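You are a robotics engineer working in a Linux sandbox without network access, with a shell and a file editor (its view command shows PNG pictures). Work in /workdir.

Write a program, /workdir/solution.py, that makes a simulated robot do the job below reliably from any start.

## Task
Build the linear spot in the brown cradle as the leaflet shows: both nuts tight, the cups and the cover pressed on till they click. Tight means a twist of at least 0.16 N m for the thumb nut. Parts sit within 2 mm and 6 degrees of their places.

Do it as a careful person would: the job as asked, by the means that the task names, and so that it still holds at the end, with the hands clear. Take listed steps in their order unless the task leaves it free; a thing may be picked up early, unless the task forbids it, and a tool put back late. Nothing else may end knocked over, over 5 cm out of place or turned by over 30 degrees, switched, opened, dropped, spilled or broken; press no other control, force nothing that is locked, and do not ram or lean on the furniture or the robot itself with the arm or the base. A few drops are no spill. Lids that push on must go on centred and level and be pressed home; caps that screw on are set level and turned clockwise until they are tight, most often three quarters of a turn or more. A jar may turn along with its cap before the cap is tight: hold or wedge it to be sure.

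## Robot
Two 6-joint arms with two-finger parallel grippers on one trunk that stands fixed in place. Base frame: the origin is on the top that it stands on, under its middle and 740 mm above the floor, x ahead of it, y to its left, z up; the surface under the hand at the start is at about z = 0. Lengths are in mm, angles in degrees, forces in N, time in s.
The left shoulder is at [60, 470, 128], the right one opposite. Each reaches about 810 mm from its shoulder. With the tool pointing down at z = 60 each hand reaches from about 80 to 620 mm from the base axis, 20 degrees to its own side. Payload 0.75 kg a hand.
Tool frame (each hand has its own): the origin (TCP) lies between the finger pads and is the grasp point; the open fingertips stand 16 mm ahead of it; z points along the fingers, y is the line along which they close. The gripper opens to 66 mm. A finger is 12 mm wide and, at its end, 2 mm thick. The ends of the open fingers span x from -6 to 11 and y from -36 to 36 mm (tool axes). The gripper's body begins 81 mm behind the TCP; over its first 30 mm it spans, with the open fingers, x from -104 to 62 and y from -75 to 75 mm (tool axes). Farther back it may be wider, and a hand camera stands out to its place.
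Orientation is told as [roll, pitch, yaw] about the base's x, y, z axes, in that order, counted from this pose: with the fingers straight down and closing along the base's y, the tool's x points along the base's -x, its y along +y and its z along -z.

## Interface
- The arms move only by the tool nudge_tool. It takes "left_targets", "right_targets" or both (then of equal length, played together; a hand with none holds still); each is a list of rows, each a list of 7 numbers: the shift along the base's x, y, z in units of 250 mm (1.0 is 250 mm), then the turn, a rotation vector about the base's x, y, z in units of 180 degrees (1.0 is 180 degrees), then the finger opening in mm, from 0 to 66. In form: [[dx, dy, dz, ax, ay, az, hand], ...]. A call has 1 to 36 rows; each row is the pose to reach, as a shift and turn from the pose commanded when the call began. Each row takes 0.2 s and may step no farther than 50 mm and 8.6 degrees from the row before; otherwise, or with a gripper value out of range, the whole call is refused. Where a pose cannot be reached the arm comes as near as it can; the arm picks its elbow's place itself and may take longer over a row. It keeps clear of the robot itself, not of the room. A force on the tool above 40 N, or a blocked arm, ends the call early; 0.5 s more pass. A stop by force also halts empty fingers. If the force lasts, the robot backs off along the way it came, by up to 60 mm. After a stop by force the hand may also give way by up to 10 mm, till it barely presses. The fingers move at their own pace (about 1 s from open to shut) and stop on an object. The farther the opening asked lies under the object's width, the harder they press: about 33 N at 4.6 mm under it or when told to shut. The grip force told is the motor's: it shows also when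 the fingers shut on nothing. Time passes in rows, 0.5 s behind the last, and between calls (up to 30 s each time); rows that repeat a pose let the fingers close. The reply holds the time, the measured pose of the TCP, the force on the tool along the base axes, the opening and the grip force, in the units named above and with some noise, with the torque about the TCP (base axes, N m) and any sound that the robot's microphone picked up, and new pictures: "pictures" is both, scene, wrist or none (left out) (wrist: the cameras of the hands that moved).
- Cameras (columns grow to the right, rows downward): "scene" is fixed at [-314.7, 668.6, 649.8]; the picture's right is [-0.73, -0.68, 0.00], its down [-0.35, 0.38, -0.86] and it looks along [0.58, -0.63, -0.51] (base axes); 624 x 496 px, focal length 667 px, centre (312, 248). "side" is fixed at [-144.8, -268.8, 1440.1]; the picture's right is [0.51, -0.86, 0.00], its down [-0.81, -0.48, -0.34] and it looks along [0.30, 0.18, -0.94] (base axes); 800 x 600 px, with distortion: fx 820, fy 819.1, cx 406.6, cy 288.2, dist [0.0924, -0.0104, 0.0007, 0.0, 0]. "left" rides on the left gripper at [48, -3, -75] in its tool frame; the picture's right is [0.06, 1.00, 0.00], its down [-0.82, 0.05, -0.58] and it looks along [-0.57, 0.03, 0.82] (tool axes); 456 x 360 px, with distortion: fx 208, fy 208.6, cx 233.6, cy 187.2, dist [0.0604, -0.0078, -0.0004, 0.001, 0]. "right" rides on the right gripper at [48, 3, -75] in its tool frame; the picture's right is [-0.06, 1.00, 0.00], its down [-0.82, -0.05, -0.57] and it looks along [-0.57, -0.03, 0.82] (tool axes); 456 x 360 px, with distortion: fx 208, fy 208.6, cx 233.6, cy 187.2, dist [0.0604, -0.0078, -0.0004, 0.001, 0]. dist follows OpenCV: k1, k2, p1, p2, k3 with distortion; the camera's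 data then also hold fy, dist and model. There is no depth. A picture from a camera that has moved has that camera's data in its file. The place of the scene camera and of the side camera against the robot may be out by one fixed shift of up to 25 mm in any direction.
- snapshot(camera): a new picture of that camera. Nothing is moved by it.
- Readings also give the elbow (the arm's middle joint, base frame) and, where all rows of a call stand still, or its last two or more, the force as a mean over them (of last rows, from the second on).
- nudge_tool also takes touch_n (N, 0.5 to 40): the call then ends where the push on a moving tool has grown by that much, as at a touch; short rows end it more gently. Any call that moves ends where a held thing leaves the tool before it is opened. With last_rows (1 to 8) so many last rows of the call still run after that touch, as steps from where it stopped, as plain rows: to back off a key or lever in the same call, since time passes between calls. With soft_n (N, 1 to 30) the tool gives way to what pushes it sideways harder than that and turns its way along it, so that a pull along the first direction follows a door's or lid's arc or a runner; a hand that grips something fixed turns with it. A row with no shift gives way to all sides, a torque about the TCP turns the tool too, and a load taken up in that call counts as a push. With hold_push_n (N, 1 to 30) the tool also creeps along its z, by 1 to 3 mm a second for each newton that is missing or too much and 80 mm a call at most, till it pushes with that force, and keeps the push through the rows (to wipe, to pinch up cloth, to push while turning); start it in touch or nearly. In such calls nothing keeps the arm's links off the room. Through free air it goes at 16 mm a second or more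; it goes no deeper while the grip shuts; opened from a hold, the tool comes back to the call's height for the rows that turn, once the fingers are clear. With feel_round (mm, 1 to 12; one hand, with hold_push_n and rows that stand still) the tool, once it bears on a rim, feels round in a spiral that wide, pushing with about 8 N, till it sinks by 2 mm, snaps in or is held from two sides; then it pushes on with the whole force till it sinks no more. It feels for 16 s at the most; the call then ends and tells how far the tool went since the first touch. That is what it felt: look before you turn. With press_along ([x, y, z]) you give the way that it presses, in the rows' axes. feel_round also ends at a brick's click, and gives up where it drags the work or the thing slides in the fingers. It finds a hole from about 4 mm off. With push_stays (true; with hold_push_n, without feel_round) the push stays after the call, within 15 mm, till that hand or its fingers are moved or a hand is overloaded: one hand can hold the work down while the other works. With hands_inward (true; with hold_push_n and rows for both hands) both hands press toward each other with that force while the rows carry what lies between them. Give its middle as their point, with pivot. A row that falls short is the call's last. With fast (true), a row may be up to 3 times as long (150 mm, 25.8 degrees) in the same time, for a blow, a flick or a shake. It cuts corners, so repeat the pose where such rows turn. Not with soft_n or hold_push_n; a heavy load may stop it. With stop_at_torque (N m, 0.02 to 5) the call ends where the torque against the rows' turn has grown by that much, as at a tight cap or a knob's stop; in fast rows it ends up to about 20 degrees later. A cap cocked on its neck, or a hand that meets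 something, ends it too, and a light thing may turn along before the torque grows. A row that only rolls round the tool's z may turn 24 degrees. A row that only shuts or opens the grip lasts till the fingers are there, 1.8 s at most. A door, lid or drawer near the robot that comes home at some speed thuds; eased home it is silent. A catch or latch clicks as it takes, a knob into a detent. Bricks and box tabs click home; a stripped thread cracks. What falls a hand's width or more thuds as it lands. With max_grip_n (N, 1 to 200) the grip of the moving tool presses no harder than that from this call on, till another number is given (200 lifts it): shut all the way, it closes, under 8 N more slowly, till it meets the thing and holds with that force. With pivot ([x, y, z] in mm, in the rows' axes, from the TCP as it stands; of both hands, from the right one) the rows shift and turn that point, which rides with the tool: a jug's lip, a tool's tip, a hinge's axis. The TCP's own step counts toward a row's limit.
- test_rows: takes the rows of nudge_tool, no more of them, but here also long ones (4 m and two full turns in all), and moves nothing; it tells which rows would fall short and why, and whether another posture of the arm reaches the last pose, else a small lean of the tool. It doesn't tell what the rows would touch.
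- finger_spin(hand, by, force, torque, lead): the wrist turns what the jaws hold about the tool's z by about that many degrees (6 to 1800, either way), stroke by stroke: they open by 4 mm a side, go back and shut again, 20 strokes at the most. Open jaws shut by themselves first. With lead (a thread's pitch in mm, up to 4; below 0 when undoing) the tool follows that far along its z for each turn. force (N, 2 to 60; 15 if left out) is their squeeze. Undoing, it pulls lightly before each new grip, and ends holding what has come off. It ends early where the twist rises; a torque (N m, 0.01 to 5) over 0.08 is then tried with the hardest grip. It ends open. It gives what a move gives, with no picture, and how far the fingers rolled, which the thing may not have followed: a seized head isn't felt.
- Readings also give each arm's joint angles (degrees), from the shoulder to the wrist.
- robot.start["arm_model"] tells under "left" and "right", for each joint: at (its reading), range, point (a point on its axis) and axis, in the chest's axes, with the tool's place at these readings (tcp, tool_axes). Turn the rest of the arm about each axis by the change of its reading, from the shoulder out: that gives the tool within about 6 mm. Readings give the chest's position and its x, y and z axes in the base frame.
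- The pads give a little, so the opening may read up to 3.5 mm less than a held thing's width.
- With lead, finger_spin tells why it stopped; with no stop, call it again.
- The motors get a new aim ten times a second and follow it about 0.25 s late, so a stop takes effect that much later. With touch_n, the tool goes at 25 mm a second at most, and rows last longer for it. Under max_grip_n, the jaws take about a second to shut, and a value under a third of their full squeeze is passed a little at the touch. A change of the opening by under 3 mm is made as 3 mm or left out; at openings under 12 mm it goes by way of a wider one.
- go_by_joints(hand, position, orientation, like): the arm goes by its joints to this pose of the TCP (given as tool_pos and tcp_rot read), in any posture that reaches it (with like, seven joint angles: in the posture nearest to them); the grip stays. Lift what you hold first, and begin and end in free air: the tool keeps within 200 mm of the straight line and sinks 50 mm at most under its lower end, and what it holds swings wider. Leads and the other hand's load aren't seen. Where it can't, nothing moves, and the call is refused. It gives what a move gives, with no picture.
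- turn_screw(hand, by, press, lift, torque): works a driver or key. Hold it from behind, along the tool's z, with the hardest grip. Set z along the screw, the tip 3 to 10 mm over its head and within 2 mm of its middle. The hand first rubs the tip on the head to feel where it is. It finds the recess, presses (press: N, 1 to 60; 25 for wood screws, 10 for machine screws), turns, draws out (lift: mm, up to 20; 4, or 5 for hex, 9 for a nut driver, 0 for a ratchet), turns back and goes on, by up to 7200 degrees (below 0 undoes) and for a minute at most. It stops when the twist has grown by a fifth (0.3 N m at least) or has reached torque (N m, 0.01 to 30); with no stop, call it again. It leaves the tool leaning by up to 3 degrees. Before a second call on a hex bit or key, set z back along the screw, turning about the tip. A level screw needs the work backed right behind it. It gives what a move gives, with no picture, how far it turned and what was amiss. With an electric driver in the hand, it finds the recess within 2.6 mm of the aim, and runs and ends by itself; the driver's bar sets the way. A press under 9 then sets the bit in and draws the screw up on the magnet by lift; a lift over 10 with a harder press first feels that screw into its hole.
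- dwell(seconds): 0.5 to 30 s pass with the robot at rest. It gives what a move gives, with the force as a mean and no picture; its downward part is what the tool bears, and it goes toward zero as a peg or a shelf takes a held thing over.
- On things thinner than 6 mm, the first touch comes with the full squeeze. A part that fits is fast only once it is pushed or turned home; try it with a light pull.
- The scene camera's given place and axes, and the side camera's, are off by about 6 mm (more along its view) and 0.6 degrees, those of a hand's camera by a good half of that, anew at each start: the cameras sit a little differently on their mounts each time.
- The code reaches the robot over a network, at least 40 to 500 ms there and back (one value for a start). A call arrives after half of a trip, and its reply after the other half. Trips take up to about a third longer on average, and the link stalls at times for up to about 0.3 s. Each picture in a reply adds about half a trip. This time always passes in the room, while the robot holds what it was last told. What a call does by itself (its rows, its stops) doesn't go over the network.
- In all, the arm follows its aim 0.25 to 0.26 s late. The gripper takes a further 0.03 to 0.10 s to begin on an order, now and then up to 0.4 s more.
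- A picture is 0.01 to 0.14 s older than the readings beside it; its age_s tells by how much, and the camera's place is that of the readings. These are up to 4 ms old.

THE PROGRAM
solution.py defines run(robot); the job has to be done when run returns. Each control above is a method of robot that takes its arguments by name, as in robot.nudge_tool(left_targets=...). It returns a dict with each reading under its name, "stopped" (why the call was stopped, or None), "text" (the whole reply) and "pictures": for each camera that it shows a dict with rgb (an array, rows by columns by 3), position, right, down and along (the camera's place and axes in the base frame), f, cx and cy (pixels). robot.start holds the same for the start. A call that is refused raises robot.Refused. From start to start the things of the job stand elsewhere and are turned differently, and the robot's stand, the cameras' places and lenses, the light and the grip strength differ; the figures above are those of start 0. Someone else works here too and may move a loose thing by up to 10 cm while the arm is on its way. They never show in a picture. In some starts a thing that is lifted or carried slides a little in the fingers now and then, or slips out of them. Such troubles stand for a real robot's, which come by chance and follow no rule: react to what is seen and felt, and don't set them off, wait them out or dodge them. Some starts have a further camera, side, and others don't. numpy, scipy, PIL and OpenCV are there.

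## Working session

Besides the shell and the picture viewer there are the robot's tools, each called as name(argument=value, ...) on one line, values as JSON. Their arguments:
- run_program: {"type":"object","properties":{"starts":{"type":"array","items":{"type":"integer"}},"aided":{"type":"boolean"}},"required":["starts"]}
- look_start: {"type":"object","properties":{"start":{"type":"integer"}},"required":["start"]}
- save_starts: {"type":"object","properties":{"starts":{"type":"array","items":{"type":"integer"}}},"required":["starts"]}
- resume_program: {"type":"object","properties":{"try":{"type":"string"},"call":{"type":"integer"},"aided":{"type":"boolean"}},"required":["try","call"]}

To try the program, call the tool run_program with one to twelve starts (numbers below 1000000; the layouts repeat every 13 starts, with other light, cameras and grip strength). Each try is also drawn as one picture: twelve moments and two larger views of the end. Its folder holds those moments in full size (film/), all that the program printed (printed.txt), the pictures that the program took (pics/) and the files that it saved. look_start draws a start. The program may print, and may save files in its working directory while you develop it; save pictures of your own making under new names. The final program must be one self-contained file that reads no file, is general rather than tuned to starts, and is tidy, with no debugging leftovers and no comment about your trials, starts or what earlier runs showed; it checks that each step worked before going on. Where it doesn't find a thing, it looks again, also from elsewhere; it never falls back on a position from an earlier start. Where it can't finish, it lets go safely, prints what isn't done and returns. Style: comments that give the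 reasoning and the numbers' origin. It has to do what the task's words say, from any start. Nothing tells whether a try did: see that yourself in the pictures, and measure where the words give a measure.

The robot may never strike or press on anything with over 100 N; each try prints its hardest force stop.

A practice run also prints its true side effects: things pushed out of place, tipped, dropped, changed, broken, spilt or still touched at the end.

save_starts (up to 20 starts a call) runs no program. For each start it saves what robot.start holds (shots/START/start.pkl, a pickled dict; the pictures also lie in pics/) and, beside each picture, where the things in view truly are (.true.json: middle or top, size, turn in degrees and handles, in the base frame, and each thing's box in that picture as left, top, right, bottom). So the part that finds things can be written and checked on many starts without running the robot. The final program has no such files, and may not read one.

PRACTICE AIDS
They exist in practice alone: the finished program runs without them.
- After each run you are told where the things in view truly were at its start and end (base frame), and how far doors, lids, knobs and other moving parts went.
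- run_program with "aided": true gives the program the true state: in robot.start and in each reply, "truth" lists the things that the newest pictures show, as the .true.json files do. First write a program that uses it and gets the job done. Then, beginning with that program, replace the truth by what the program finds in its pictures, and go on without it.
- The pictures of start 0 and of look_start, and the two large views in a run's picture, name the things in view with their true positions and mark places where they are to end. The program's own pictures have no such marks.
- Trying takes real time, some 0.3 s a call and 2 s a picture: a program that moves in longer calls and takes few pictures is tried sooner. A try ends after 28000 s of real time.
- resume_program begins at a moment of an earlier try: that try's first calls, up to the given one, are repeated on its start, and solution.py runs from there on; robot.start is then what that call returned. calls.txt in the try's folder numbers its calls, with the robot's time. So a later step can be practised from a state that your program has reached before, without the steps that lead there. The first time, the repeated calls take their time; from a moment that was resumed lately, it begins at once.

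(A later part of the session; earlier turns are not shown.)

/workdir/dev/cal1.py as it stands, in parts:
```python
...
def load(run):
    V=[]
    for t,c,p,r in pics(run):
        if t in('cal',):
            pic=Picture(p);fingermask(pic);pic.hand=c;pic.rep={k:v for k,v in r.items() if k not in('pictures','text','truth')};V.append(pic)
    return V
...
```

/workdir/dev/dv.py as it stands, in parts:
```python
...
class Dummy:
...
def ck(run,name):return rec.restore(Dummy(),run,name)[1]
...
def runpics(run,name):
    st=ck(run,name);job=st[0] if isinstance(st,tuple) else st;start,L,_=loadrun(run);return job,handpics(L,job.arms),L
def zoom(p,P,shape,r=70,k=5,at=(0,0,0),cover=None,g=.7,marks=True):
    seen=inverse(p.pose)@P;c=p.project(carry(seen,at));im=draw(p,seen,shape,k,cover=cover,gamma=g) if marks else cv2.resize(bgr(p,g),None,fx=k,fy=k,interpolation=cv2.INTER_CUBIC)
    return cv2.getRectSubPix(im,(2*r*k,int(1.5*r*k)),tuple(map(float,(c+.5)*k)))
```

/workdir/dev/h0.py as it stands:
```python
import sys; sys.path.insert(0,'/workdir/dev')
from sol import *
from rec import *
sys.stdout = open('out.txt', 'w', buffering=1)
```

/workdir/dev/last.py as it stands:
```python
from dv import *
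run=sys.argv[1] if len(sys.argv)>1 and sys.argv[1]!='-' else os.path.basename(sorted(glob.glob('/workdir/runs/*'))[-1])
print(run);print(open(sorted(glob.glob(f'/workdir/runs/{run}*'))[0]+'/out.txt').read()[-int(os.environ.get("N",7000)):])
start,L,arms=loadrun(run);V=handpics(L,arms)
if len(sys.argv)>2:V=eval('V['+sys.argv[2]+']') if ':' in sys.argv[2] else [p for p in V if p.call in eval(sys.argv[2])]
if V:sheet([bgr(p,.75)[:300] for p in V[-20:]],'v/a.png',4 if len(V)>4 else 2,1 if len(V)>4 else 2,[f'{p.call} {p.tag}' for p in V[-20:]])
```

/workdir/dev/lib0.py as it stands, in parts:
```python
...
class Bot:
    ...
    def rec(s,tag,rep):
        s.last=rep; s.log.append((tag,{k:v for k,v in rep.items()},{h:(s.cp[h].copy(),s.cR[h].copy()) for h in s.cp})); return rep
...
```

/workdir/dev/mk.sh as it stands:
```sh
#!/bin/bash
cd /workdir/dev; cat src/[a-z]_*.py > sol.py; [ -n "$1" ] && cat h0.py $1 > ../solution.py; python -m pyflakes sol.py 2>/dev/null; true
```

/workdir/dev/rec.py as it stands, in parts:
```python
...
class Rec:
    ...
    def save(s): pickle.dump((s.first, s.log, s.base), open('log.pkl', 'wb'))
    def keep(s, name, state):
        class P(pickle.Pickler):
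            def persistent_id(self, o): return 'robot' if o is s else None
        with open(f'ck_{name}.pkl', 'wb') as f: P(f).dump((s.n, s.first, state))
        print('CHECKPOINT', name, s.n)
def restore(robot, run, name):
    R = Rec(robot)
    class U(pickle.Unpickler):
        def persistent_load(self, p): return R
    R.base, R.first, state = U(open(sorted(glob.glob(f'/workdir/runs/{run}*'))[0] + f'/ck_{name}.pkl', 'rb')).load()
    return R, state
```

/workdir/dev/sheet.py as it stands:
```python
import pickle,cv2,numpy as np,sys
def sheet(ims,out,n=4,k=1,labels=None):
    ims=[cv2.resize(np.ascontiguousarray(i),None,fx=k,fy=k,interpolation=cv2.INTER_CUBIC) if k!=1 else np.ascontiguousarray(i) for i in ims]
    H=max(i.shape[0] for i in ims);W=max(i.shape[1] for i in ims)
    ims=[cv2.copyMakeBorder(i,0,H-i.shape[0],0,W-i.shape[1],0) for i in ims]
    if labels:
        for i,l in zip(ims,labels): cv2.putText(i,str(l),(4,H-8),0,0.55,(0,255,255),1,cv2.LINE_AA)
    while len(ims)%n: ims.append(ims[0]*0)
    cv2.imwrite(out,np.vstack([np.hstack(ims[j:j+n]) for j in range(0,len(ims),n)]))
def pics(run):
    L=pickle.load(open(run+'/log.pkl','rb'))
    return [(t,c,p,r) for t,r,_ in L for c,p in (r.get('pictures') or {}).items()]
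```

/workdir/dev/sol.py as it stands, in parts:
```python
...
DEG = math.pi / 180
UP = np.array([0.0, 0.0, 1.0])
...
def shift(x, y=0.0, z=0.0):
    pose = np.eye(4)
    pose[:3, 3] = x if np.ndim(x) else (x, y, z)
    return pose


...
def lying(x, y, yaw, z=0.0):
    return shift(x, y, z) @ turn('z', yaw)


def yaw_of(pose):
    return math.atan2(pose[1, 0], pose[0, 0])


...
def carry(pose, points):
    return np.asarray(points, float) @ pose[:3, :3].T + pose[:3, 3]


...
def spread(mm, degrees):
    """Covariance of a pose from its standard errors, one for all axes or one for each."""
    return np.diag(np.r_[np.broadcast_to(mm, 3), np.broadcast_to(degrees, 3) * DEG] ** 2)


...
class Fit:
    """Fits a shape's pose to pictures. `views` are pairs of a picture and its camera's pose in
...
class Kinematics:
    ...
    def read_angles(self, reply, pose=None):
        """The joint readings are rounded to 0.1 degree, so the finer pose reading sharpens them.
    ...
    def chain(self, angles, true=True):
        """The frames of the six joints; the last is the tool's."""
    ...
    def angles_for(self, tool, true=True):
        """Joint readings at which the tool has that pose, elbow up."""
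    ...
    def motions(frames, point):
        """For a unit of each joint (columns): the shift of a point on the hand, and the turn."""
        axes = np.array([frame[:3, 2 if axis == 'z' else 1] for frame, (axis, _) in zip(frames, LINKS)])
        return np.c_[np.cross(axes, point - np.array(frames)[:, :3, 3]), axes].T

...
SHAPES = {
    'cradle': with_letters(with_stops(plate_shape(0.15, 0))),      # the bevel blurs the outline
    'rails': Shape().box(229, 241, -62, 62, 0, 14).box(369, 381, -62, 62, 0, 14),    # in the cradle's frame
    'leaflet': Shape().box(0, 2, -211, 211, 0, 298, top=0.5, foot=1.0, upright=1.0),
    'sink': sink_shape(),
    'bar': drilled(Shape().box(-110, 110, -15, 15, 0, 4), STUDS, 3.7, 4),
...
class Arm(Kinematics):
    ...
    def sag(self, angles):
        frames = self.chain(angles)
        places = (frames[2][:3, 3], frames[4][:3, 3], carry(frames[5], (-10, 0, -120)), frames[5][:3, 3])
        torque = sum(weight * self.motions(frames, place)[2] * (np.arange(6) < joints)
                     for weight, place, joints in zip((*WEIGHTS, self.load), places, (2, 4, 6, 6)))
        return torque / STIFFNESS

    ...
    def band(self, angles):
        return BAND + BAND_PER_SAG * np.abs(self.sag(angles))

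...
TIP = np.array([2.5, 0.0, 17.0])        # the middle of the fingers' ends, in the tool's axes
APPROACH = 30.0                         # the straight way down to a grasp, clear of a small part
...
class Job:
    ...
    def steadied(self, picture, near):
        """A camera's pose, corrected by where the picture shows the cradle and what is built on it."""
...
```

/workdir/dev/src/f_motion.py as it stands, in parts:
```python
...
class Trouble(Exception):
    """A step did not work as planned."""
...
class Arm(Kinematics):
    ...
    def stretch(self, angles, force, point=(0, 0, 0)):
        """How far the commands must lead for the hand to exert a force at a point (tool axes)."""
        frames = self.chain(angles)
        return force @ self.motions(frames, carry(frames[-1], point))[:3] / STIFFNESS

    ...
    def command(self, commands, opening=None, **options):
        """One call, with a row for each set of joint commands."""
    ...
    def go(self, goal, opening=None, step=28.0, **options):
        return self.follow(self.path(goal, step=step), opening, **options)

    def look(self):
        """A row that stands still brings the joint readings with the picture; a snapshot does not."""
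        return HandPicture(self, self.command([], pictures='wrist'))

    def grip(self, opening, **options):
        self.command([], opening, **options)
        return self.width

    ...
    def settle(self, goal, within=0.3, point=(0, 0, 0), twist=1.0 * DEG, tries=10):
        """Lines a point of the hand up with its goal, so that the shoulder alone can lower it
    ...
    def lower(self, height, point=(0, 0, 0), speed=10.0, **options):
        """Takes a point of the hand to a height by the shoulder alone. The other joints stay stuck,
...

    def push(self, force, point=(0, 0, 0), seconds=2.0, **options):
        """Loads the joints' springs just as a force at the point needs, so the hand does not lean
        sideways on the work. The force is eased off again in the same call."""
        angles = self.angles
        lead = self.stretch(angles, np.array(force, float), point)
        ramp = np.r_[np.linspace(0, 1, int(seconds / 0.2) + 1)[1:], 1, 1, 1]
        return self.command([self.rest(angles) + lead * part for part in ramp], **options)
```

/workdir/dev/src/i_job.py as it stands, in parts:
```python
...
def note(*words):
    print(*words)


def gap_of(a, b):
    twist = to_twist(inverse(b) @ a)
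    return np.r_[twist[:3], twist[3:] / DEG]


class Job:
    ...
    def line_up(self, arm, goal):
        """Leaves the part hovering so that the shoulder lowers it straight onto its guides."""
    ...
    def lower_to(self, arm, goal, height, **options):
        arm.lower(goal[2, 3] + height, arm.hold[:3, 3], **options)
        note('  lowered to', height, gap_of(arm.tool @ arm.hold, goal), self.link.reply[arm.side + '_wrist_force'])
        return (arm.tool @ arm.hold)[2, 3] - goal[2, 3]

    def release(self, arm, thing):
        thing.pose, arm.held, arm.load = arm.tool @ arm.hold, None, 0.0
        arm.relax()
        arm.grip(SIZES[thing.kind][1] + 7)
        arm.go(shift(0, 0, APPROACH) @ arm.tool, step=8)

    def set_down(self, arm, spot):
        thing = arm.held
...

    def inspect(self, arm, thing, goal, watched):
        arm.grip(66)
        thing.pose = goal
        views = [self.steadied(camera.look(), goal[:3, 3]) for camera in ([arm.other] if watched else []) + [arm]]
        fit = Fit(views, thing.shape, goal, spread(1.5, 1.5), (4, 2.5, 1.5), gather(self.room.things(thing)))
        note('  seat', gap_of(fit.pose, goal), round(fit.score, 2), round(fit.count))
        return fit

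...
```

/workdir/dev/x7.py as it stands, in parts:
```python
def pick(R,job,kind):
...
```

```bash
cd /workdir/dev; N=20000 python last.py | grep -v "steadied\|alone\|in hand\|refit\|lifted\|width"
```

```text
024_start0
  lowered to 9 [-0.02 -0.51  7.78 -0.11  0.04  0.06] [-2.3, -1.6, 0.8]
  lowered to 5 [-0.98  0.03  2.51  0.31  0.6  -0.19] [-1.4, -1.6, 0.8]
10 [0.5, 0.6, 9.4] [-0.68 -0.72  2.02  0.06  0.6  -0.41] 26.4
14 [0.4, 1.2, 13.9] [-1.65 -0.56  1.69  0.14  0.75 -0.41] 26.1
18 [2.0, 3.7, 15.7] [-1.79 -0.46  1.51  0.08  0.72 -0.41] 26.1
22 [2.3, 3.1, 19.4] [-2.02 -0.28  1.41  0.07  0.76 -0.49] 26.1
  # 765 {'heard': 'snap'}
26 [0.6, 1.8, 18.2] [-7.24  0.01 -5.04  0.41  1.94 -0.53] 24.8
  seat [ 0.96  0.34 -1.82  0.77  2.69  0.01] 0.77 62
CHECKPOINT cup0 771
cup 771 1794 right 0.07336251644169456 [ 323.5  -281.29   -0.07] [330.17 -45.75  53.6 ] tilt 4.999999999999992 9.0
  at grasp [-0.16 -0.3   1.33  0.1   0.19 -0.27]
  measured [ 0.13 -0.15  0.25  0.22  0.47  0.  ] 0.82 off [-0.04  0.4   5.07  0.22  0.33 -0.14]
  settled True scccc [ 0.04 -0.11  0.67]
  measured [ 0.12 -0.1   0.1   0.07  0.04  0.  ] 0.77 off [ 0.68 -0.4   4.97 -0.5  -0.55 -0.66]
  settled True  [-0.04 -0.16  0.66]
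CHECKPOINT cup1_hover 796
  lowered to 9 [ 1.4  -1.34  9.85 -0.52 -0.42 -0.67] [-0.1, -0.3, 1.3]
  lowered to 5 [ 2.06 -1.59  4.69 -0.33 -0.21 -0.71] [-1.6, -1.3, 1.1]
10 [-1.2, -1.5, 6.7] [ 2.5  -0.34 -0.01 -0.    0.16 -0.63] 27.1
14 [0.7, -0.6, 12.7] [ 2.16 -0.38  0.07 -0.06  0.4  -0.47] 27.1
18 [-0.2, 0.4, 16.0] [ 1.94 -0.3  -0.01 -0.02  0.63 -0.43] 27.1
22 [0.1, 1.1, 18.1] [ 1.89 -0.19 -0.23 -0.    0.72 -0.36] 27.1
  # 813 {'heard': 'snap'}
26 [0.8, 0.6, 20.9] [ 1.97 -0.15 -1.38 -0.    0.9  -0.36] 27.1
  seat [ 0.22  0.23 -0.14 -0.23  1.27  0.01] 0.85 61
CHECKPOINT cup1 819
cup 819 1885 right 0.10460147777967183 [ 383.93 -166.68   -1.17] [330.3  -13.75  53.6 ] tilt 4.999999999999992 9.0
  at grasp [ 0.02 -0.33  1.25  0.15  0.18  0.67]
  measured [ 0.2  -0.35  0.05 -0.14  0.45  0.  ] 0.83 off [ 0.8  -0.64  4.02 -0.07  0.3   0.05]
  settled True sccc [-0.16 -0.    0.02]
  measured [-0.    0.1  -0.15 -0.09  0.1   0.  ] 0.8 off [ 0.93 -0.27  7.5  -0.37 -0.64  0.02]
  settled True  [-0.09 -0.15  0.02]
CHECKPOINT cup2_hover 846
  lowered to 9 [ 0.82 -0.49  8.05 -0.26  0.04  0.01] [-1.1, -1.9, 0.7]
  lowered to 5 [-0.02 -0.43  2.06 -0.17  0.69  0.04] [-2.0, -4.8, -1.7]
10 [0.3, 0.4, 9.3] [ 0.58 -0.37  0.49 -0.53  0.84  0.34] 26.7
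14 [-0.5, -0.7, 10.4] [-0.21 -0.22  0.3  -0.56  1.13  0.37] 26.7
18 [-0.4, -0.1, 15.9] [-0.27 -0.08  0.14 -0.52  1.14  0.37] 26.7
  # 861 {'heard': 'snap'}
22 [2.9, 4.3, 19.0] [ 0.35 -0.04 -0.86 -0.58  1.05  0.44] 26.7
  seat [-0.22  0.39 -0.43  0.45  1.15  0.01] 0.78 62
CHECKPOINT cup2 867
cup 867 1975 right 0.7678651808609951 [ 263.66 -180.42   -0.31] [330.42  18.25  53.6 ] tilt 12.999999999999996 9.0
  at grasp [ 0.56  0.65 -0.09 -0.1   0.46 -0.19]
  measured [-0.41  0.06  0.11  0.7   1.89 -0.  ] 0.83 off [ 0.32 -1.11  4.27  0.59  1.83 -0.19]
  settled False scsscccscc [0.07 0.19 0.86]
  measured [ 0.03  0.04  0.27  0.15  0.22 -0.  ] 0.78 off [ 0.57 -0.13  7.51  0.03 -0.33 -0.85]
  settled True  [0.12 0.17 0.86]
CHECKPOINT cup3_hover 901
  lowered to 9 [-0.66 -0.25  6.33  0.17  0.71 -0.82] [-1.3, -0.9, 1.1]
  lowered to 5 [-0.39  0.05  2.54  0.14  0.93 -0.74] [0.2, 0.0, -0.1]
10 [1.1, 3.4, 10.7] [-1.18  0.25  0.43  0.05  1.05 -0.67] 27.1
14 [2.7, 5.6, 13.4] [-1.6   0.12  0.36 -0.23  1.08 -0.54] 27.1
18 [2.4, 3.3, 15.9] [-1.63  0.26  0.23 -0.24  1.   -0.54] 27.1
  # 916 {'heard': 'snap'}
22 [3.2, 5.6, 18.0] [-1.15  0.51 -1.07 -0.22  1.08 -0.52] 27.1
  seat [-0.23  0.43 -0.49  0.66  1.97 -0.02] 0.84 62
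CHECKPOINT cup3 922
cup 922 2104 right 1.4553264557838206 [489.99 -46.26  -0.05] [330.55  50.25  53.6 ] tilt 21.0 9.0
  at grasp [ 0.06  0.36  0.59  0.2  -0.21 -0.22]
  measured [ 0.09  0.27  0.07 -0.11  0.43 -0.  ] 0.86 off [-0.07  1.33  3.6  -0.01  0.58  0.07]
  settled False sssccccccc [-0.66 -0.09  0.41]
  measured [-0.07 -0.22  0.07  0.03 -0.06  0.  ] 0.8 off [ 0.72 -0.99  4.51  0.05 -0.77 -0.39]
  settled True ccccc [-0.16 -0.14  0.49]
CHECKPOINT cup4_hover 961
  lowered to 9 [ 0.14 -0.84  8.57  0.04 -0.12 -0.49] [-0.8, -0.9, 0.8]
  lowered to 5 [ 0.62 -0.73  5.18  0.11 -0.03 -0.51] [-0.6, 0.3, 1.5]
10 [0.6, 1.9, 9.8] [ 0.34  0.12 -1.35 -0.1   0.62 -0.29] 26.7
14 [2.7, 6.4, 11.5] [-0.16  0.56 -1.36 -0.24  0.83 -0.05] 26.7
18 [3.1, 6.7, 16.2] [-0.29  0.51 -1.43 -0.29  0.87  0.04] 26.7
22 [2.1, 5.3, 17.2] [-0.69  0.39 -1.72 -0.34  1.06  0.03] 26.7
  # 978 {'heard': 'snap'}
26 [5.8, 12.6, 17.9] [-1.53  0.55 -4.45 -0.53  1.66  0.18] 26.4
REFUSED 978 nudge_tool row 1 steps farther than a row can; nothing moved
Traceback (most recent call last):
  File "solution.py", line 32, in run
    R.tag=name=f'cup{k}';thing,goal,arm=pick(R,job,'cup');w=job.line_up(arm,goal);R.keep(name+'_hover',(job,arm,goal,w));finish(R,job,arm,goal,w,name)
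                                                                                                                         ~~~~~~^^^^^^^^^^^^^^^^^^^^^^^
  File "solution.py", line 22, in finish
  File "/workdir/dev/sol.py", line 959, in relax
    self.command([self.rest(self.angles)] * 2)
    ~~~~~~~~~~~~^^^^^^^^^^^^^^^^^^^^^^^^^^^^^^
  File "/workdir/dev/sol.py", line 849, in command
    reply = self.link.call('nudge_tool', **{self.side + '_targets': np.array(rows).tolist()}, **options)
  File "/workdir/dev/sol.py", line 746, in call
    self.reply = getattr(self.robot, name)(**arguments)
                 ~~~~~~~~~~~~~~~~~~~~~~~~~^^^^^^^^^^^^^
  File "/workdir/dev/rec.py", line 12, in call
    try: rep = f(**kw)
               ~^^^^^^
Refused: row 1 steps farther than a row can; nothing moved
```

```bash
cd /workdir/dev
python - <<'EOF'
p='src/f_motion.py';s=open(p).read()
s=s.replace('''        self.command([self.rest(self.angles)] * 2)
''','''        """Takes all lead off the joints, in steps that a row allows."""
        start, rest = self.angles_for(self.aim, False), self.rest(self.angles)
        count = 1 + int(np.abs(rest - start).sum() / (3 * DEG))
        self.command([start + (rest - start) * k / count for k in range(1, count + 1)] + [rest])
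''')
i=s.index('    def push(')
s=s[:i]+'''    def push(self, force, point):
        """Loads the joints' springs just as a downward force at the point needs, so the hand does
        not lean sideways on the work, and eases off again. Tells whether something snapped."""
        angles = self.angles
        lead = self.stretch(angles, -UP * force, point)
        ramp = np.r_[np.linspace(0, 0.7, 5)[1:], np.linspace(0.7, 1, 6)[1:], 1, 1, np.linspace(1, 0, 6)[1:], 0]
        return 'snap' in self.command([self.rest(angles) + lead * part for part in ramp]).get('heard', '')
'''
open(p,'w').write(s)
p='src/i_job.py';s=open(p).read()
s=s.replace('''    def inspect(self''','''    def press(self, arm, top, opening):
        """Presses with both fingertips on a place until it snaps, a little harder each time."""
        tool = shift(top - carry(arm.tool, TIP)) @ arm.tool
        arm.go(shift(0, 0, 7) @ tool, step=8)
        arm.grip(opening)
        arm.settle(tool, 0.4, TIP, 3 * DEG)
        note('  touch', arm.lower(top[2] - 3, TIP) - top[2], gap_of(arm.tool, tool), arm.width)
        for force in range(16, 41, 4):
            snapped = arm.push(force, TIP)
            note('  pushed', force, snapped, gap_of(arm.tool, tool), arm.width)
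            if snapped:
                break
        arm.go(shift(0, 0, APPROACH) @ arm.tool, step=8)
        return snapped

    def inspect(self''')
s=s.replace('''        arm.go(shift(0, 0, APPROACH) @ arm.tool, step=8)

    def set_down''','''        arm.go(shift(0, 0, rise) @ arm.tool, step=8)

    def set_down''').replace('def release(self, arm, thing):','def release(self, arm, thing, rise=APPROACH):')
open(p,'w').write(s)
EOF
sed -n '1,/^def one/p' x5.py | head -n -1 > x7.py; cat >> x7.py <<'EOF'
def finish(R,job,arm,goal,w,name):
      thing=arm.held
      h=job.lower_to(arm,goal,9)
      for t in (6,4.5,3):
        if h>5.8:h=job.lower_to(arm,goal,t)
      if h>6.5: print('BLOCKED');arm.look();arm.other.look();raise Trouble('blocked')
      job.release(arm,thing,16);arm.look()
      job.press(arm,carry(goal,(0,0,21)),22)
      f=job.inspect(arm,thing,goal,w);thing.pose=lying(*f.pose[:2,3],yaw_of(f.pose),goal[2,3]);job.room.loose.remove(thing);job.room.built.append(thing)
      R.keep(name,job)
import time
def run(robot):
  R,(job,arm,goal,w)=restore(robot,'020_start0','cup0_hover')
  try:
    finish(R,job,arm,goal,w,'cup0')
    for k in range(1,5):
      R.tag=name=f'cup{k}';thing,goal,arm=pick(R,job,'cup');w=job.line_up(arm,goal);R.keep(name+'_hover',(job,arm,goal,w));finish(R,job,arm,goal,w,name)
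    for k in range(2):
      R.tag=name=f'clip{k}';thing,goal,arm=pick(R,job,'clip');w=job.line_up(arm,goal);R.keep(name+'_hover',(job,arm,goal,w))
      for h in (15.5,10,5,-1.5):job.lower_to(arm,goal,h)
      arm.look();job.release(arm,thing)
      f=job.inspect(arm,thing,goal,w);thing.pose=lying(*f.pose[:2,3],yaw_of(f.pose),goal[2,3]);job.room.loose.remove(thing);job.room.built.append(thing)
      R.keep(name,job)
  except Exception: print(traceback.format_exc())
  finally:R.save()
EOF
./mk.sh x7.py
```

```text
(no output)
```

resume_program(try="020_start0", call=748)

```text
start 0: the program ran to its end; ended at 2053 s after 93 calls; force stops 1, the hardest at 77 N; side effects: ls cup4 is still touched; picture: runs/025_start0/film.png
truly, at the start (base frame, mm): heat sink middle [77.0, 219.0, 27.0], turned 77.0 degrees; copper bar middle [220.0, 327.0, 2.0], turned -98.0 degrees; led strip middle [362.0, 295.0, 15.0], turned -90.0 degrees; lens carrier middle [450.0, 237.0, 4.0], turned 155.0 degrees; spring clip middle [563.0, -363.0, 8.0], turned 99.0 degrees; spring clip middle [292.0, -386.0, 8.0], turned -79.0 degrees; cell lens middle [113.0, -3.0, 8.0], turned -161.0 degrees; cell lens middle [256.0, -12.0, 8.0], turned -151.0 degrees; cell lens middle [467.0, -465.0, 8.0], turned 14.0 degrees; cell lens middle [462.0, 24.0, 8.0], turned -163.0 degrees; thumb nut middle [268.0, 160.0, 7.0], turned 98.0 degrees; thumb nut middle [434.0, 72.0, 7.0], turned 114.0 degrees; glare cup middle [491.0, -43.0, 10.0], turned -69.0 degrees; glare cup middle [385.0, -164.0, 10.0], turned -94.0 degrees; glare cup middle [219.0, -342.0, 10.0], turned 174.0 degrees; glare cup middle [325.0, -279.0, 10.0], turned 169.0 degrees
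truly, at the end (base frame, mm): heat sink middle [330.0, -11.0, 37.0], turned 90.0 degrees; copper bar middle [330.0, -11.0, 42.0], turned -90.0 degrees; led strip middle [330.0, -11.0, 45.0], turned -90.0 degrees; lens carrier middle [330.0, -11.0, 50.0], turned 90.0 degrees; spring clip middle [563.0, -363.0, 8.0], turned 99.0 degrees; spring clip middle [292.0, -386.0, 8.0], turned -79.0 degrees; cell lens middle [330.0, -11.0, 55.0], turned 117.0 degrees; cell lens middle [330.0, -75.0, 55.0], turned 165.0 degrees; cell lens middle [331.0, 42.0, 61.0], turned -72.0 degrees; cell lens middle [330.0, -43.0, 55.0], turned -90.0 degrees; cell lens middle [330.0, 18.0, 60.0], turned 142.0 degrees; thumb nut middle [330.0, 87.0, 61.0], turned 134.0 degrees; thumb nut middle [329.0, -109.0, 61.0], turned 86.0 degrees; glare cup middle [491.0, -43.0, 10.0], turned -69.0 degrees; glare cup middle [330.0, -75.0, 64.0], turned -70.0 degrees; glare cup middle [314.0, -49.0, 70.0], turned -84.0 degrees
```

```bash
cd /workdir/dev; N=20000 python last.py | grep -v "steadied\|alone\|in hand\|refit\|lifted\|width\|settled\|at grasp"
```

```text
025_start0
  lowered to 9 [ 0.72 -1.22  9.57 -0.37 -0.27  0.01] [-0.9, 0.1, 1.8]
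  lowered to 6 [ 0.48 -1.06  6.29 -0.21 -0.04  0.02] [-0.9, -0.5, 3.7]
  lowered to 4.5 [0.15 0.58 2.21 0.2  0.47 0.14] [-2.2, -1.4, 0.5]
  touch 0.5692782864534109 [-0.27  0.24 -0.52  0.23  0.19  0.42] 22.1
  pushed 16 False [-0.1   0.36 -0.66  0.13  0.19  0.51] 22.1
  # 770 {'heard': 'snap'}
  pushed 20 True [0.55 0.21 0.34 0.16 0.31 0.7 ] 22.1
  seat [-0.34  0.67 -1.21 -0.18  5.05 -0.04] 0.82 61
CHECKPOINT cup0 773
cup 773 1837 right 0.07336251644169456 [ 323.5  -281.29   -0.07] [330.17 -45.75  53.6 ] tilt 4.999999999999992 9.0
  measured [-0.12 -0.55  0.43 -0.27  0.32  0.  ] 0.86 off [ 1.14 -0.3   4.27 -0.17  0.25 -0.21]
  measured [ 0.02  0.2   0.12 -0.09  0.03 -0.  ] 0.83 off [ 1.4  -0.87  9.24 -0.66 -0.47 -0.84]
CHECKPOINT cup1_hover 812
  lowered to 9 [ 0.47 -0.53  8.55 -0.13  0.1  -0.93] [0.6, -0.7, 1.6]
  lowered to 6 [ 1.25 -1.07  7.37 -0.27 -0.   -0.94] [0.4, -0.8, 1.7]
  lowered to 4.5 [ 1.27 -0.8   4.67 -0.12  0.19 -0.92] [-0.1, -0.2, 1.7]
  touch 0.39858085674453037 [-0.31 -0.97 -0.38  0.24 -0.13  0.02] 22.1
  pushed 16 False [ 0.01 -0.53 -0.45  0.2   0.02 -0.02] 22.4
  pushed 20 False [ 0.06 -0.76 -0.55  0.3   0.01 -0.13] 22.1
  pushed 24 False [ 0.77  0.03 -0.04  0.11  0.31 -0.2 ] 22.4
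  pushed 28 False [ 1.38  0.51  0.13  0.1   0.48 -0.29] 22.4
  pushed 32 False [ 2.75  0.7   0.28  0.01  0.8  -0.34] 22.8
  pushed 36 False [ 3.81  0.49  0.1  -0.04  1.02 -0.32] 22.8
STOP 841 cup1 stopped in row 9 (right hand): the force on the tool passed its limit at 77 N (the readings are from after the stop); the commanded pose is now the measured one
  # 841 {'stops so far': '1, the hardest at 77 N', 'stopped in row 9 (right hand)': 'the force on the tool passed its limit at 77 N (the readings are from after the stop); the commanded pose is now the measured one'}
Traceback (most recent call last):
  File "solution.py", line 32, in run
    R.tag=name=f'cup{k}';thing,goal,arm=pick(R,job,'cup');w=job.line_up(arm,goal);R.keep(name+'_hover',(job,arm,goal,w));finish(R,job,arm,goal,w,name)
                                                                                                                         ~~~~~~^^^^^^^^^^^^^^^^^^^^^^^
  File "solution.py", line 23, in finish
    job.press(arm,carry(goal,(0,0,21)),22)
    ~~~~~~~~~^^^^^^^^^^^^^^^^^^^^^^^^^^^^^
  File "/workdir/dev/sol.py", line 1560, in press
    snapped = arm.push(force, TIP)
  File "/workdir/dev/sol.py", line 970, in push
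    return 'snap' in self.command([self.rest(angles) + lead * part for part in ramp]).get('heard', '')
                     ~~~~~~~~~~~~^^^^^^^^^^^^^^^^^^^^^^^^^^^^^^^^^^^^^^^^^^^^^^^^^^^^
  File "/workdir/dev/sol.py", line 857, in command
    raise Trouble(reply['stopped'] or short[0])
sol.Trouble: stopped in row 9 (right hand): the force on the tool passed its limit at 77 N (the readings are from after the stop); the commanded pose is now the measured one
```

```bash
cd /workdir/dev; cat > t4.py <<'EOF'
from dv import *
job,V,L=runpics('025_start0','cup1_hover');st=ck('025_start0','cup1_hover');goal=st[2]
print([(p.call,p.tag) for p in V])
ims=[]
G0=goal@shift(32) if (goal@shift(32))[1,3]<goal[1,3] else goal@shift(-32)
for p in V:
  if p.call in (V[0].call,V[1].call,V[-1].call):
    G=G0 if p.tag=='' or p.call<775 else goal
    v=job.steadied(p,G[:3,3]);f=Fit([v],SHAPES['cup'],G@shift(0,0,1),spread(1.5,3),(4,2.5,1.5));print(p.call,f.pose[:3,3]-G[:3,3],gap_of(f.pose,G)[3:],f.score)
    p.pose=v[1];ims.append(zoom(p,f.pose,SHAPES['cup'],60,5,(0,0,10),g=.45));ims.append(zoom(p,f.pose,SHAPES['cup'],60,5,(0,0,10),g=.45,marks=False))
sheet(ims[::2]+ims[1::2],'v/a.png',3,1)
for i,(tag,name,kw,r,dt) in enumerate(L):
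  if i+1>=832:print(i+1,r['t'],len(kw.get('right_targets',[])),r['right_tool_pos'],r['right_tcp_rot'],r['right_wrist_force'],r['right_grip_width'],r.get('heard'))
EOF
python t4.py
```

```text
[(755, ''), (773, ''), (775, 'cup1'), (778, 'cup1'), (784, 'cup1'), (786, 'cup1'), (788, 'cup1'), (790, 'cup1'), (805, 'cup1'), (819, 'cup1')]
   steadied right [-0.57 -0.    0.06 -0.08 -0.22  0.03] 0.77 448
755 [-0.68  0.16 -0.45] [ 1.82  5.28 -0.12] 0.8353909465020575
   steadied right [-0.22  0.17 -0.56  0.14 -0.18 -0.01] 0.84 461
773 [-0.66 -0.21 -1.67] [-0.6   5.96 -0.17] 0.8433566433566433
   steadied right [-0.53 -0.   -0.49  0.21 -0.09 -0.1 ] 0.81 372
819 [-0.29  0.03  0.23] [ 1.22  5.77 -0.02] 0.8257887517146776
832 2022.1 20 [330.4, -42.1, 96.1] [1.1, -11.4, 89.5] [-0.4, -1.3, -0.5] 22.1 None
833 2025.5 14 [331.8, -40.9, 97.0] [0.8, -11.8, 89.5] [2.0, 2.7, -0.6] 22.1 None
834 2027.1 5 [331.6, -41.9, 92.8] [1.0, -11.2, 89.5] [-4.1, -4.6, 6.5] 22.1 None
835 2031.1 17 [331.1, -42.2, 92.8] [1.0, -11.1, 89.5] [0.3, -0.1, 2.5] 22.4 None
836 2035.0 17 [331.3, -42.3, 92.9] [0.9, -11.1, 89.6] [0.8, 1.6, 3.3] 22.1 None
837 2039.0 17 [330.5, -42.9, 92.3] [1.1, -10.8, 89.7] [-1.7, 0.7, 3.1] 22.4 None
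838 2043.0 17 [330.0, -43.4, 92.0] [1.1, -10.6, 89.8] [-0.5, 0.1, 3.2] 22.4 None
839 2047.0 17 [329.8, -44.7, 91.6] [1.2, -10.3, 89.9] [-1.8, -2.3, 2.4] 22.8 None
840 2051.0 17 [330.0, -45.8, 91.6] [1.3, -10.1, 89.9] [-0.2, -0.5, 3.6] 22.8 None
841 2053.3 17 [318.9, -46.1, 81.3] [2.5, -8.4, 90.8] [0.1, 2.2, -0.3] 22.1 None
```

View /workdir/dev/v/a.png

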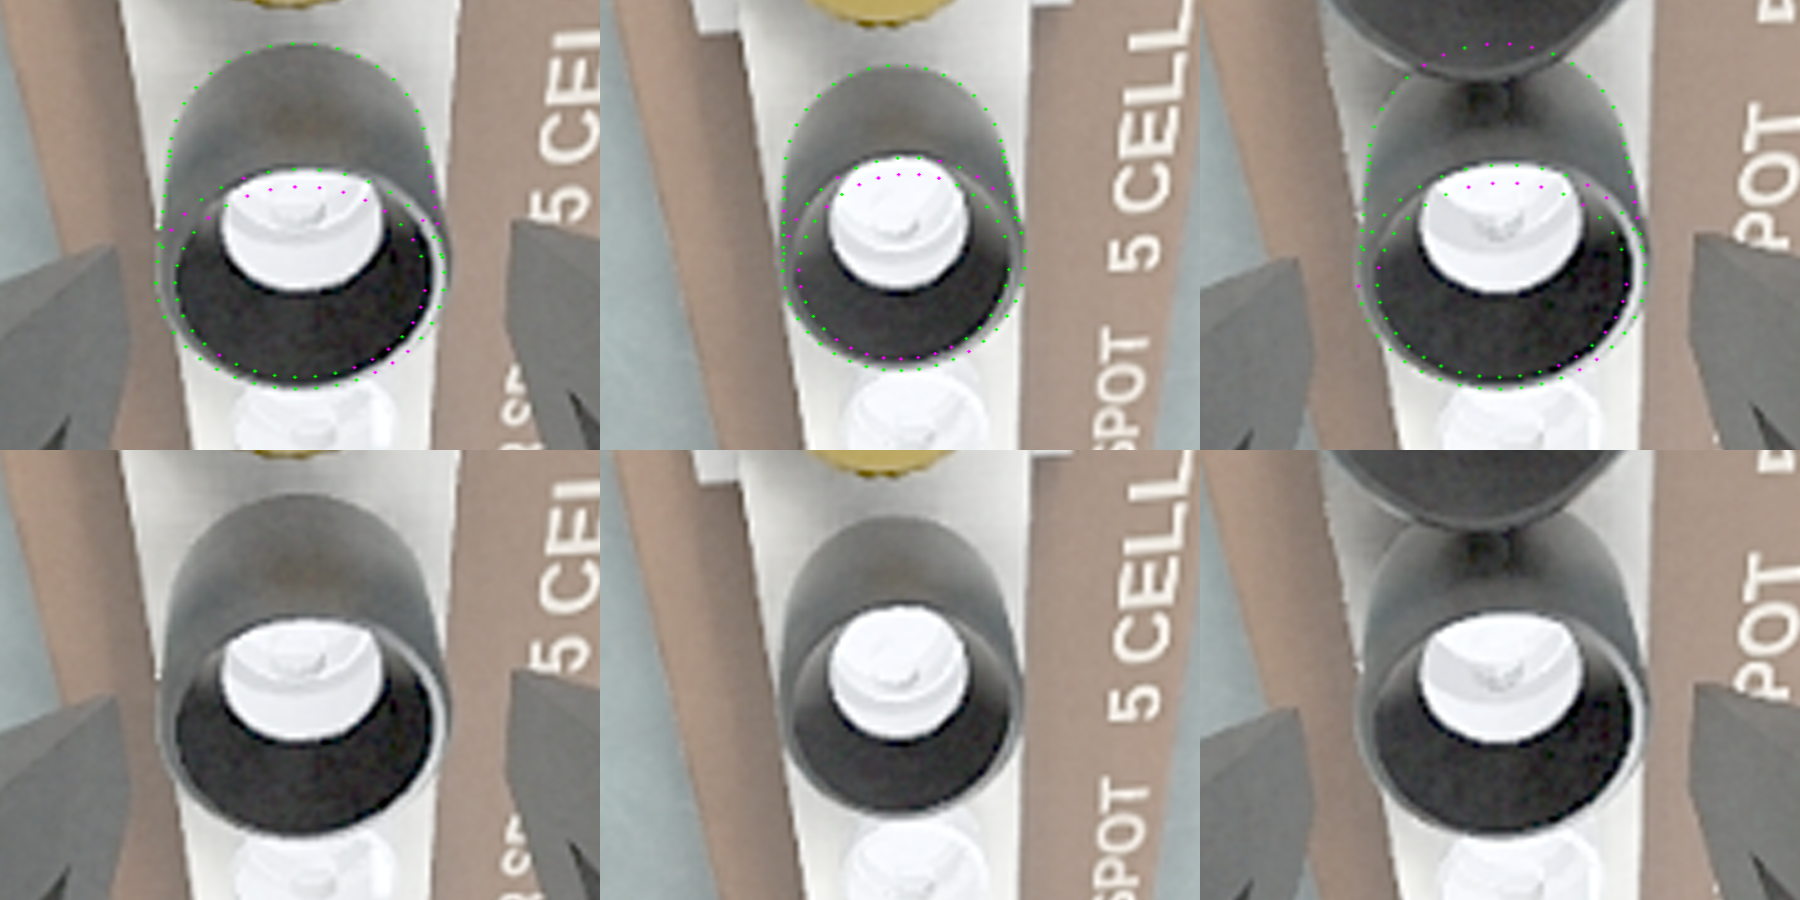

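```bash
cd /workdir/dev
python - <<'EOF'
p='src/i_job.py';s=open(p).read()
i=s.index('    def press(');j=s.index('    def inspect(')
s=s[:i]+'''    def press(self, arm, top, opening, point, depth):
        """Presses with both fingertips on a place until it snaps, a little harder each time."""
        tool = shift(top - carry(arm.tool, point)) @ arm.tool
        arm.go(shift(0, 0, 6) @ tool, step=8)
        arm.grip(opening)
        arm.settle(tool, 0.5, point, 5 * DEG)
        note('  touch', arm.lower(top[2] - depth - 3, point) - top[2], gap_of(arm.tool, tool), arm.width)
        for force in range(12, 31, 2):
            snapped = arm.push(force, point)
            note('  pushed', force, snapped, gap_of(arm.tool, tool), arm.width)
            if snapped:
                break
        arm.look()
        arm.grip(0)
        arm.go(shift(0, 0, APPROACH) @ arm.tool, step=8)
        return snapped

'''+s[j:]
open(p,'w').write(s)
s=open('x7.py').read()
s=s.replace("job.press(arm,carry(goal,(0,0,21)),22)","R.keep(name+'_on',(job,arm,thing,goal,w));assert job.press(arm,carry(goal,(0,0,21)),16,np.array([5,0,17.]),5)")
s=s.replace("'020_start0','cup0_hover'","'025_start0','cup1_hover'").replace("finish(R,job,arm,goal,w,'cup0')","finish(R,job,arm,goal,w,'cup1')").replace("range(1,5)","range(2,5)")
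open('x7.py','w').write(s)
EOF
./mk.sh x7.py
```

```text
(no output)
```

resume_program(try="025_start0", call=812)

```text
start 0: the program ran to its end; ended at 2599 s after 236 calls; force stops 0; side effects: ls cup1 is still touched; picture: runs/026_start0/film.png
truly, at the start (base frame, mm): heat sink middle [77.0, 219.0, 27.0], turned 77.0 degrees; copper bar middle [220.0, 327.0, 2.0], turned -98.0 degrees; led strip middle [362.0, 295.0, 15.0], turned -90.0 degrees; lens carrier middle [450.0, 237.0, 4.0], turned 155.0 degrees; spring clip middle [563.0, -363.0, 8.0], turned 99.0 degrees; spring clip middle [292.0, -386.0, 8.0], turned -79.0 degrees; cell lens middle [113.0, -3.0, 8.0], turned -161.0 degrees; cell lens middle [256.0, -12.0, 8.0], turned -151.0 degrees; cell lens middle [467.0, -465.0, 8.0], turned 14.0 degrees; cell lens middle [462.0, 24.0, 8.0], turned -163.0 degrees; thumb nut middle [268.0, 160.0, 7.0], turned 98.0 degrees; thumb nut middle [434.0, 72.0, 7.0], turned 114.0 degrees; glare cup middle [491.0, -43.0, 10.0], turned -69.0 degrees; glare cup middle [385.0, -164.0, 10.0], turned -94.0 degrees; glare cup middle [219.0, -342.0, 10.0], turned 174.0 degrees; glare cup middle [325.0, -279.0, 10.0], turned 169.0 degrees
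truly, at the end (base frame, mm): heat sink middle [330.0, -10.0, 37.0], turned 90.0 degrees; copper bar middle [330.0, -11.0, 42.0], turned -90.0 degrees; led strip middle [330.0, -11.0, 45.0], turned -90.0 degrees; lens carrier middle [330.0, -11.0, 50.0], turned 90.0 degrees; spring clip middle [563.0, -363.0, 8.0], turned 99.0 degrees; spring clip middle [292.0, -386.0, 8.0], turned -79.0 degrees; cell lens middle [330.0, 53.0, 55.0], turned 40.0 degrees; cell lens middle [330.0, 21.0, 55.0], turned 108.0 degrees; thumb nut middle [330.0, 88.0, 61.0], turned 134.0 degrees; thumb nut middle [330.0, -108.0, 61.0], turned 86.0 degrees; glare cup middle [327.0, 52.0, 95.0], turned -67.0 degrees; glare cup middle [330.0, -11.0, 64.0], turned 16.0 degrees; glare cup middle [330.0, -75.0, 64.0], turned -69.0 degrees; glare cup middle [330.0, -43.0, 64.0], turned -81.0 degrees; glare cup middle [330.0, 21.0, 64.0], turned 50.0 degrees; spot cover middle [439.0, -305.0, 19.0], turned -91.0 degrees
```

```bash
cd /workdir/dev; N=20000 python last.py | grep -v "steadied\|alone\|in hand\|refit\|lifted\|width\|settled\|at grasp"
```

```text
026_start0
  lowered to 9 [ 0.65 -0.43  8.55 -0.13  0.08 -0.92] [0.6, -0.3, 1.9]
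  lowered to 6 [ 1.43 -1.06  7.47 -0.28 -0.03 -0.94] [0.6, -1.2, 2.0]
  lowered to 4.5 [ 0.9  -0.62  4.69 -0.08  0.25 -0.92] [-1.1, 0.0, 1.3]
CHECKPOINT cup1_on 819
  touch -1.3438240944783786 [-0.99 -0.38  1.54 -0.3   0.46  0.04] 15.8
  pushed 12 False [-1.07 -0.33  1.14 -0.28  0.51 -0.28] 15.8
  pushed 14 False [-0.61  0.19  1.26 -0.34  0.72 -0.47] 15.8
  pushed 16 False [-0.55  0.53  1.08 -0.33  0.76 -0.59] 15.8
  pushed 18 False [-1.03  0.54  1.18 -0.43  0.81 -0.79] 15.8
  # 833 {'heard': 'snap'}
  pushed 20 True [-0.24  0.52  2.39 -0.45  1.16 -1.04] 15.8
  seat [-0.53  0.54  0.26  0.29  0.38 -0.01] 0.77 61
CHECKPOINT cup1 838
cup 838 2022 right 0.10460147777967183 [ 383.93 -166.68   -1.17] [330.3  -13.75  53.6 ] tilt 4.999999999999992 9.0
  measured [-0.23 -0.09  0.4   0.14  0.18  0.  ] 0.89 off [-0.84 -0.6   4.23 -0.03  0.41  0.2 ]
  measured [ 0.1  -0.17  0.25  0.05  0.    0.  ] 0.87 off [ 1.3  -1.29  3.76 -0.31 -0.43  0.23]
CHECKPOINT cup2_hover 874
  lowered to 9 [-0.21 -0.23  6.3  -0.07  0.29  0.18] [-1.9, -3.5, 0.3]
  lowered to 6 [ 0.94 -0.11  5.78 -0.14 -0.03  0.19] [0.1, 1.1, 1.0]
CHECKPOINT cup2_on 880
  touch -1.6270115926989916 [-0.94  0.12  1.78 -0.13 -0.12  0.12] 15.8
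  pushed 12 False [-1.5   0.03  1.43 -0.17 -0.21 -0.01] 15.5
  pushed 14 False [-1.5   0.02  1.46 -0.18 -0.13 -0.41] 15.5
  pushed 16 False [-1.72  0.06  1.5  -0.27  0.05 -0.61] 15.5
  pushed 18 False [-1.71  0.05  1.3  -0.31  0.21 -0.81] 15.5
  pushed 20 False [-1.8   0.13  1.81 -0.32  0.3  -0.88] 15.5
  # 896 {'heard': 'snap'}
  pushed 22 True [-0.31  0.09  2.26 -0.37  0.74 -1.19] 15.8
  seat [-0.3   0.19 -1.38 -0.86  2.52 -0.02] 0.8 60
CHECKPOINT cup2 901
cup 901 2177 right 0.7678651808609951 [ 263.66 -180.42   -0.31] [330.42  18.25  53.6 ] tilt 12.999999999999996 9.0
  measured [-0.12 -0.34  0.42 -0.39  1.89  0.  ] 0.83 off [ 1.26 -0.85  5.33 -0.51  1.8   0.17]
  measured [-0.25 -0.01 -0.42 -0.11  0.34  0.  ] 0.77 off [-0.02 -0.78  5.5  -0.18 -0.18 -0.4 ]
CHECKPOINT cup3_hover 945
  lowered to 9 [-0.23 -0.1   6.2  -0.14  0.57 -0.39] [-1.3, -1.5, 1.3]
  lowered to 6 [-0.15 -0.04  4.51 -0.08  0.59 -0.44] [0.5, 1.3, 2.1]
CHECKPOINT cup3_on 951
  touch -2.445365315250484 [ 0.15  0.85  2.49  0.03  0.1  -0.06] 15.5
  pushed 12 False [ 0.21  1.13  2.04  0.12  0.1  -0.12] 15.2
  pushed 14 False [ 0.44  1.32  1.98  0.22  0.18 -0.23] 15.2
  pushed 16 False [ 0.53  1.46  2.03  0.31  0.27 -0.29] 15.2
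  pushed 18 False [ 0.5   1.55  3.06  0.45  0.3  -0.47] 14.5
  # 963 {'heard': 'snap'}
  pushed 20 True [ 1.84  1.41  3.39  0.52  0.7  -0.57] 14.5
  seat [-0.37  0.25 -0.55  0.05  1.3  -0.  ] 0.78 62
CHECKPOINT cup3 968
cup 968 2352 right 1.4553264557838206 [489.99 -46.26  -0.05] [330.55  50.25  53.6 ] tilt 21.0 9.0
  measured [-0.14 -0.47  0.45 -0.1   0.49  0.  ] 0.84 off [-0.13 -0.77  2.7  -0.14  0.72 -0.07]
  measured [-0.   -0.01 -0.06 -0.18 -0.05  0.  ] 0.84 off [-1.92  0.54  1.55  0.02  0.21 -0.18]
CHECKPOINT cup4_hover 1011
  lowered to 9 [-0.42  1.21  8.45  0.34  0.12  0.08] [-0.6, -0.6, 1.0]
  lowered to 6 [ 1.17  0.65  5.94  0.29 -0.07 -0.02] [0.3, 0.5, 1.6]
  lowered to 4.5 [ 0.53  0.69  1.61  0.51  0.32 -0.02] [-2.3, -5.0, -0.6]
CHECKPOINT cup4_on 1018
  touch 0.6485768872281312 [-1.38 -3.75 -0.13  0.37 -0.38  0.28] 16.2
  pushed 12 False [-2.82 -3.88 -0.87  0.31 -0.64  0.56] 15.8
  pushed 14 False [-2.5  -4.1  -0.48  0.19 -0.63  0.74] 15.8
  pushed 16 False [-2.07 -3.57 -0.79  0.08 -0.55  0.86] 15.8
  pushed 18 False [-1.79 -4.05 -0.7   0.09 -0.56  1.03] 15.8
  pushed 20 False [-1.95 -3.66 -1.38  0.16 -0.58  1.16] 15.8
  pushed 22 False [ 4.63 -4.26  7.73 -0.01  0.45  1.56] 15.8
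  pushed 24 False [ 4.68 -4.7   8.16  0.05  0.32  1.96] 15.8
  pushed 26 False [ 4.66 -4.31  8.27 -0.11  0.33  2.17] 15.8
  pushed 28 False [ 6.2  -3.56  8.68 -0.38  0.73  2.53] 15.8
  pushed 30 False [ 6.16 -4.7   7.46 -0.19  0.68  2.7 ] 15.8
Traceback (most recent call last):
  File "solution.py", line 32, in run
    R.tag=name=f'cup{k}';thing,goal,arm=pick(R,job,'cup');w=job.line_up(arm,goal);R.keep(name+'_hover',(job,arm,goal,w));finish(R,job,arm,goal,w,name)
                                                                                                                         ~~~~~~^^^^^^^^^^^^^^^^^^^^^^^
  File "solution.py", line 23, in finish
    R.keep(name+'_on',(job,arm,thing,goal,w));assert job.press(arm,carry(goal,(0,0,21)),16,np.array([5,0,17.]),5)
                                                     ~~~~~~~~~^^^^^^^^^^^^^^^^^^^^^^^^^^^^^^^^^^^^^^^^^^^^^^^^^^^
AssertionError
```

```bash
cd /workdir/dev; cat > t5.py <<'EOF'
from dv import *
run,name,n=sys.argv[1],sys.argv[2],int(sys.argv[3])
R,st=rec.restore(Dummy(),run,name);job,arm=st[:2];goal=st[-2]
first,L,base=pickle.load(open(glob.glob(f'/workdir/runs/{run}*')[0]+'/log.pkl','rb'))
A=arm.aim.copy();q0=arm.angles;print('q',q0/DEG,'trim',arm.trim/DEG,'band',arm.band(q0)/DEG);print(arm.motions(arm.chain(q0),carry(arm.tool,TIP))[:3]*DEG)
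for i,(tag,nm,kw,rep,dt) in enumerate(L):
  c=base+i+1;k=arm.side+'_targets'
  if R.base<c<=R.base+n and k in kw:
    def aim(row):
      row=np.array(row);B=np.eye(4);B[:3,:3]=cv2.Rodrigues(row[3:6]*math.pi)[0]@A[:3,:3];B[:3,3]=A[:3,3]+250*row[:3];return B
    q=arm.read_angles(rep);mid=arm.angles_for(aim(kw[k][max(0,len(kw[k])-2)]),False);A=aim(kw[k][-1])
    T=arm.chain(q)[-1]
    print(c,len(kw[k]),'lead',(mid-q0-arm.sag(q0))/DEG,'moved',(q-q0)/DEG,'tip',np.round(carry(T,(5,0,17))-goal[:3,3],1));q0=q
EOF
python t5.py 026_start0 cup4_on 16
```

```text
q [ 60.06  32.49  72.09   9.7   50.77 -19.88] trim [-0.05  0.1   0.23 -0.06 -0.28  0.14] band [0.25 0.76 0.4  0.14 0.11 0.29]
[[ -9.12  -0.46  -2.37  -2.53  -2.03  -0.04]
 [  4.72  -0.77  -4.11   1.57  -2.84   0.01]
 [  0.02 -10.26  -6.56   0.43  -1.46   0.  ]]
1019 4 lead [-0.35 -0.36 -1.13 -0.29  0.86  0.56] moved [-0.17 -0.03 -0.54 -0.1   0.81 -0.  ] tip [ 0.5 -1.7 24. ]
1020 1 lead [ 0.06  0.05 -0.19 -0.05 -0.06  0.27] moved [ 0.    0.01 -0.06  0.13  0.12  0.01] tip [ 0.1 -1.6 24.2]
1021 31 lead [ 0.13  0.1  -0.13 -0.01 -0.33  0.31] moved [ 0.02  0.01 -0.19 -0.07 -0.32 -0.01] tip [ 1.2  0.1 25.8]
1022 25 lead [ 0.23  0.09  0.42  0.05 -0.23  0.47] moved [ 0.01  0.   -0.05 -0.02  0.19  0.02] tip [ 0.8 -0.2 25.8]
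1023 22 lead [ 0.29  0.08  0.21  0.09 -0.28  0.54] moved [ 0.04 -0.02 -0.06  0.35  0.14  0.1 ] tip [-0.6  0.4 26.2]
1024 18 lead [-0.13  0.1   0.03 -0.07 -0.32  0.  ] moved [-0.01  0.02 -0.19 -0.08  0.09 -0.02] tip [-0.   0.7 27.1]
1025 5 lead [ 0.05  0.06  0.47  0.03 -1.4   0.21] moved [-0.   -0.02  0.03  0.13 -1.1   0.04] tip [ 1.8  3.9 28.7]
1026 5 lead [ 0.05  0.06  1.63 -0.44 -0.3   0.21] moved [-0.03 -0.01  0.68 -0.15 -0.   -0.05] tip [ 0.8  0.8 24.2]
1027 31 lead [ 0.12  0.07  0.86 -0.   -0.28  0.29] moved [ 0.   -0.    0.08 -0.07 -0.06  0.02] tip [ 0.9  0.5 23.7]
1028 27 lead [ 0.21  0.08  0.92  0.07 -0.24  0.37] moved [-0.01 -0.03  0.21  0.03 -0.03  0.02] tip [ 0.6 -0.2 22.8]
1029 4 lead [ 0.13 -0.8   0.49  0.02 -0.22  0.26] moved [-0.01 -0.04 -0.04  0.17  0.26 -0.01] tip [-0.2 -0.6 23.2]
1030 2 lead [ 0.13  0.11  0.5   0.02 -0.22  0.26] moved [-0.01 -0.01  0.02  0.05  0.01 -0.02] tip [-0.3 -0.6 23.2]
1031 31 lead [ 0.15  0.11  0.13  0.03 -0.25  0.27] moved [-0.01  0.02  0.06  0.35 -0.32 -0.08] tip [-0.6  0.5 23.2]
1032 4 lead [ 0.14 -0.78  0.34 -0.03 -0.18  0.34] moved [-0.01 -0.05  0.03  0.2   0.26 -0.02] tip [-1.6 -0.  23.1]
1033 2 lead [ 0.14  0.09  0.34 -0.03 -0.18  0.34] moved [-0.01 -0.03  0.02 -0.02  0.16  0.  ] tip [-1.8 -0.6 23.1]
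1034 5 lead [ 0.14  0.09 -0.39 -1.07 -0.18  0.34] moved [ 0.02 -0.   -0.28 -1.   -0.08  0.08] tip [ 1.4 -0.7 24.6]
```

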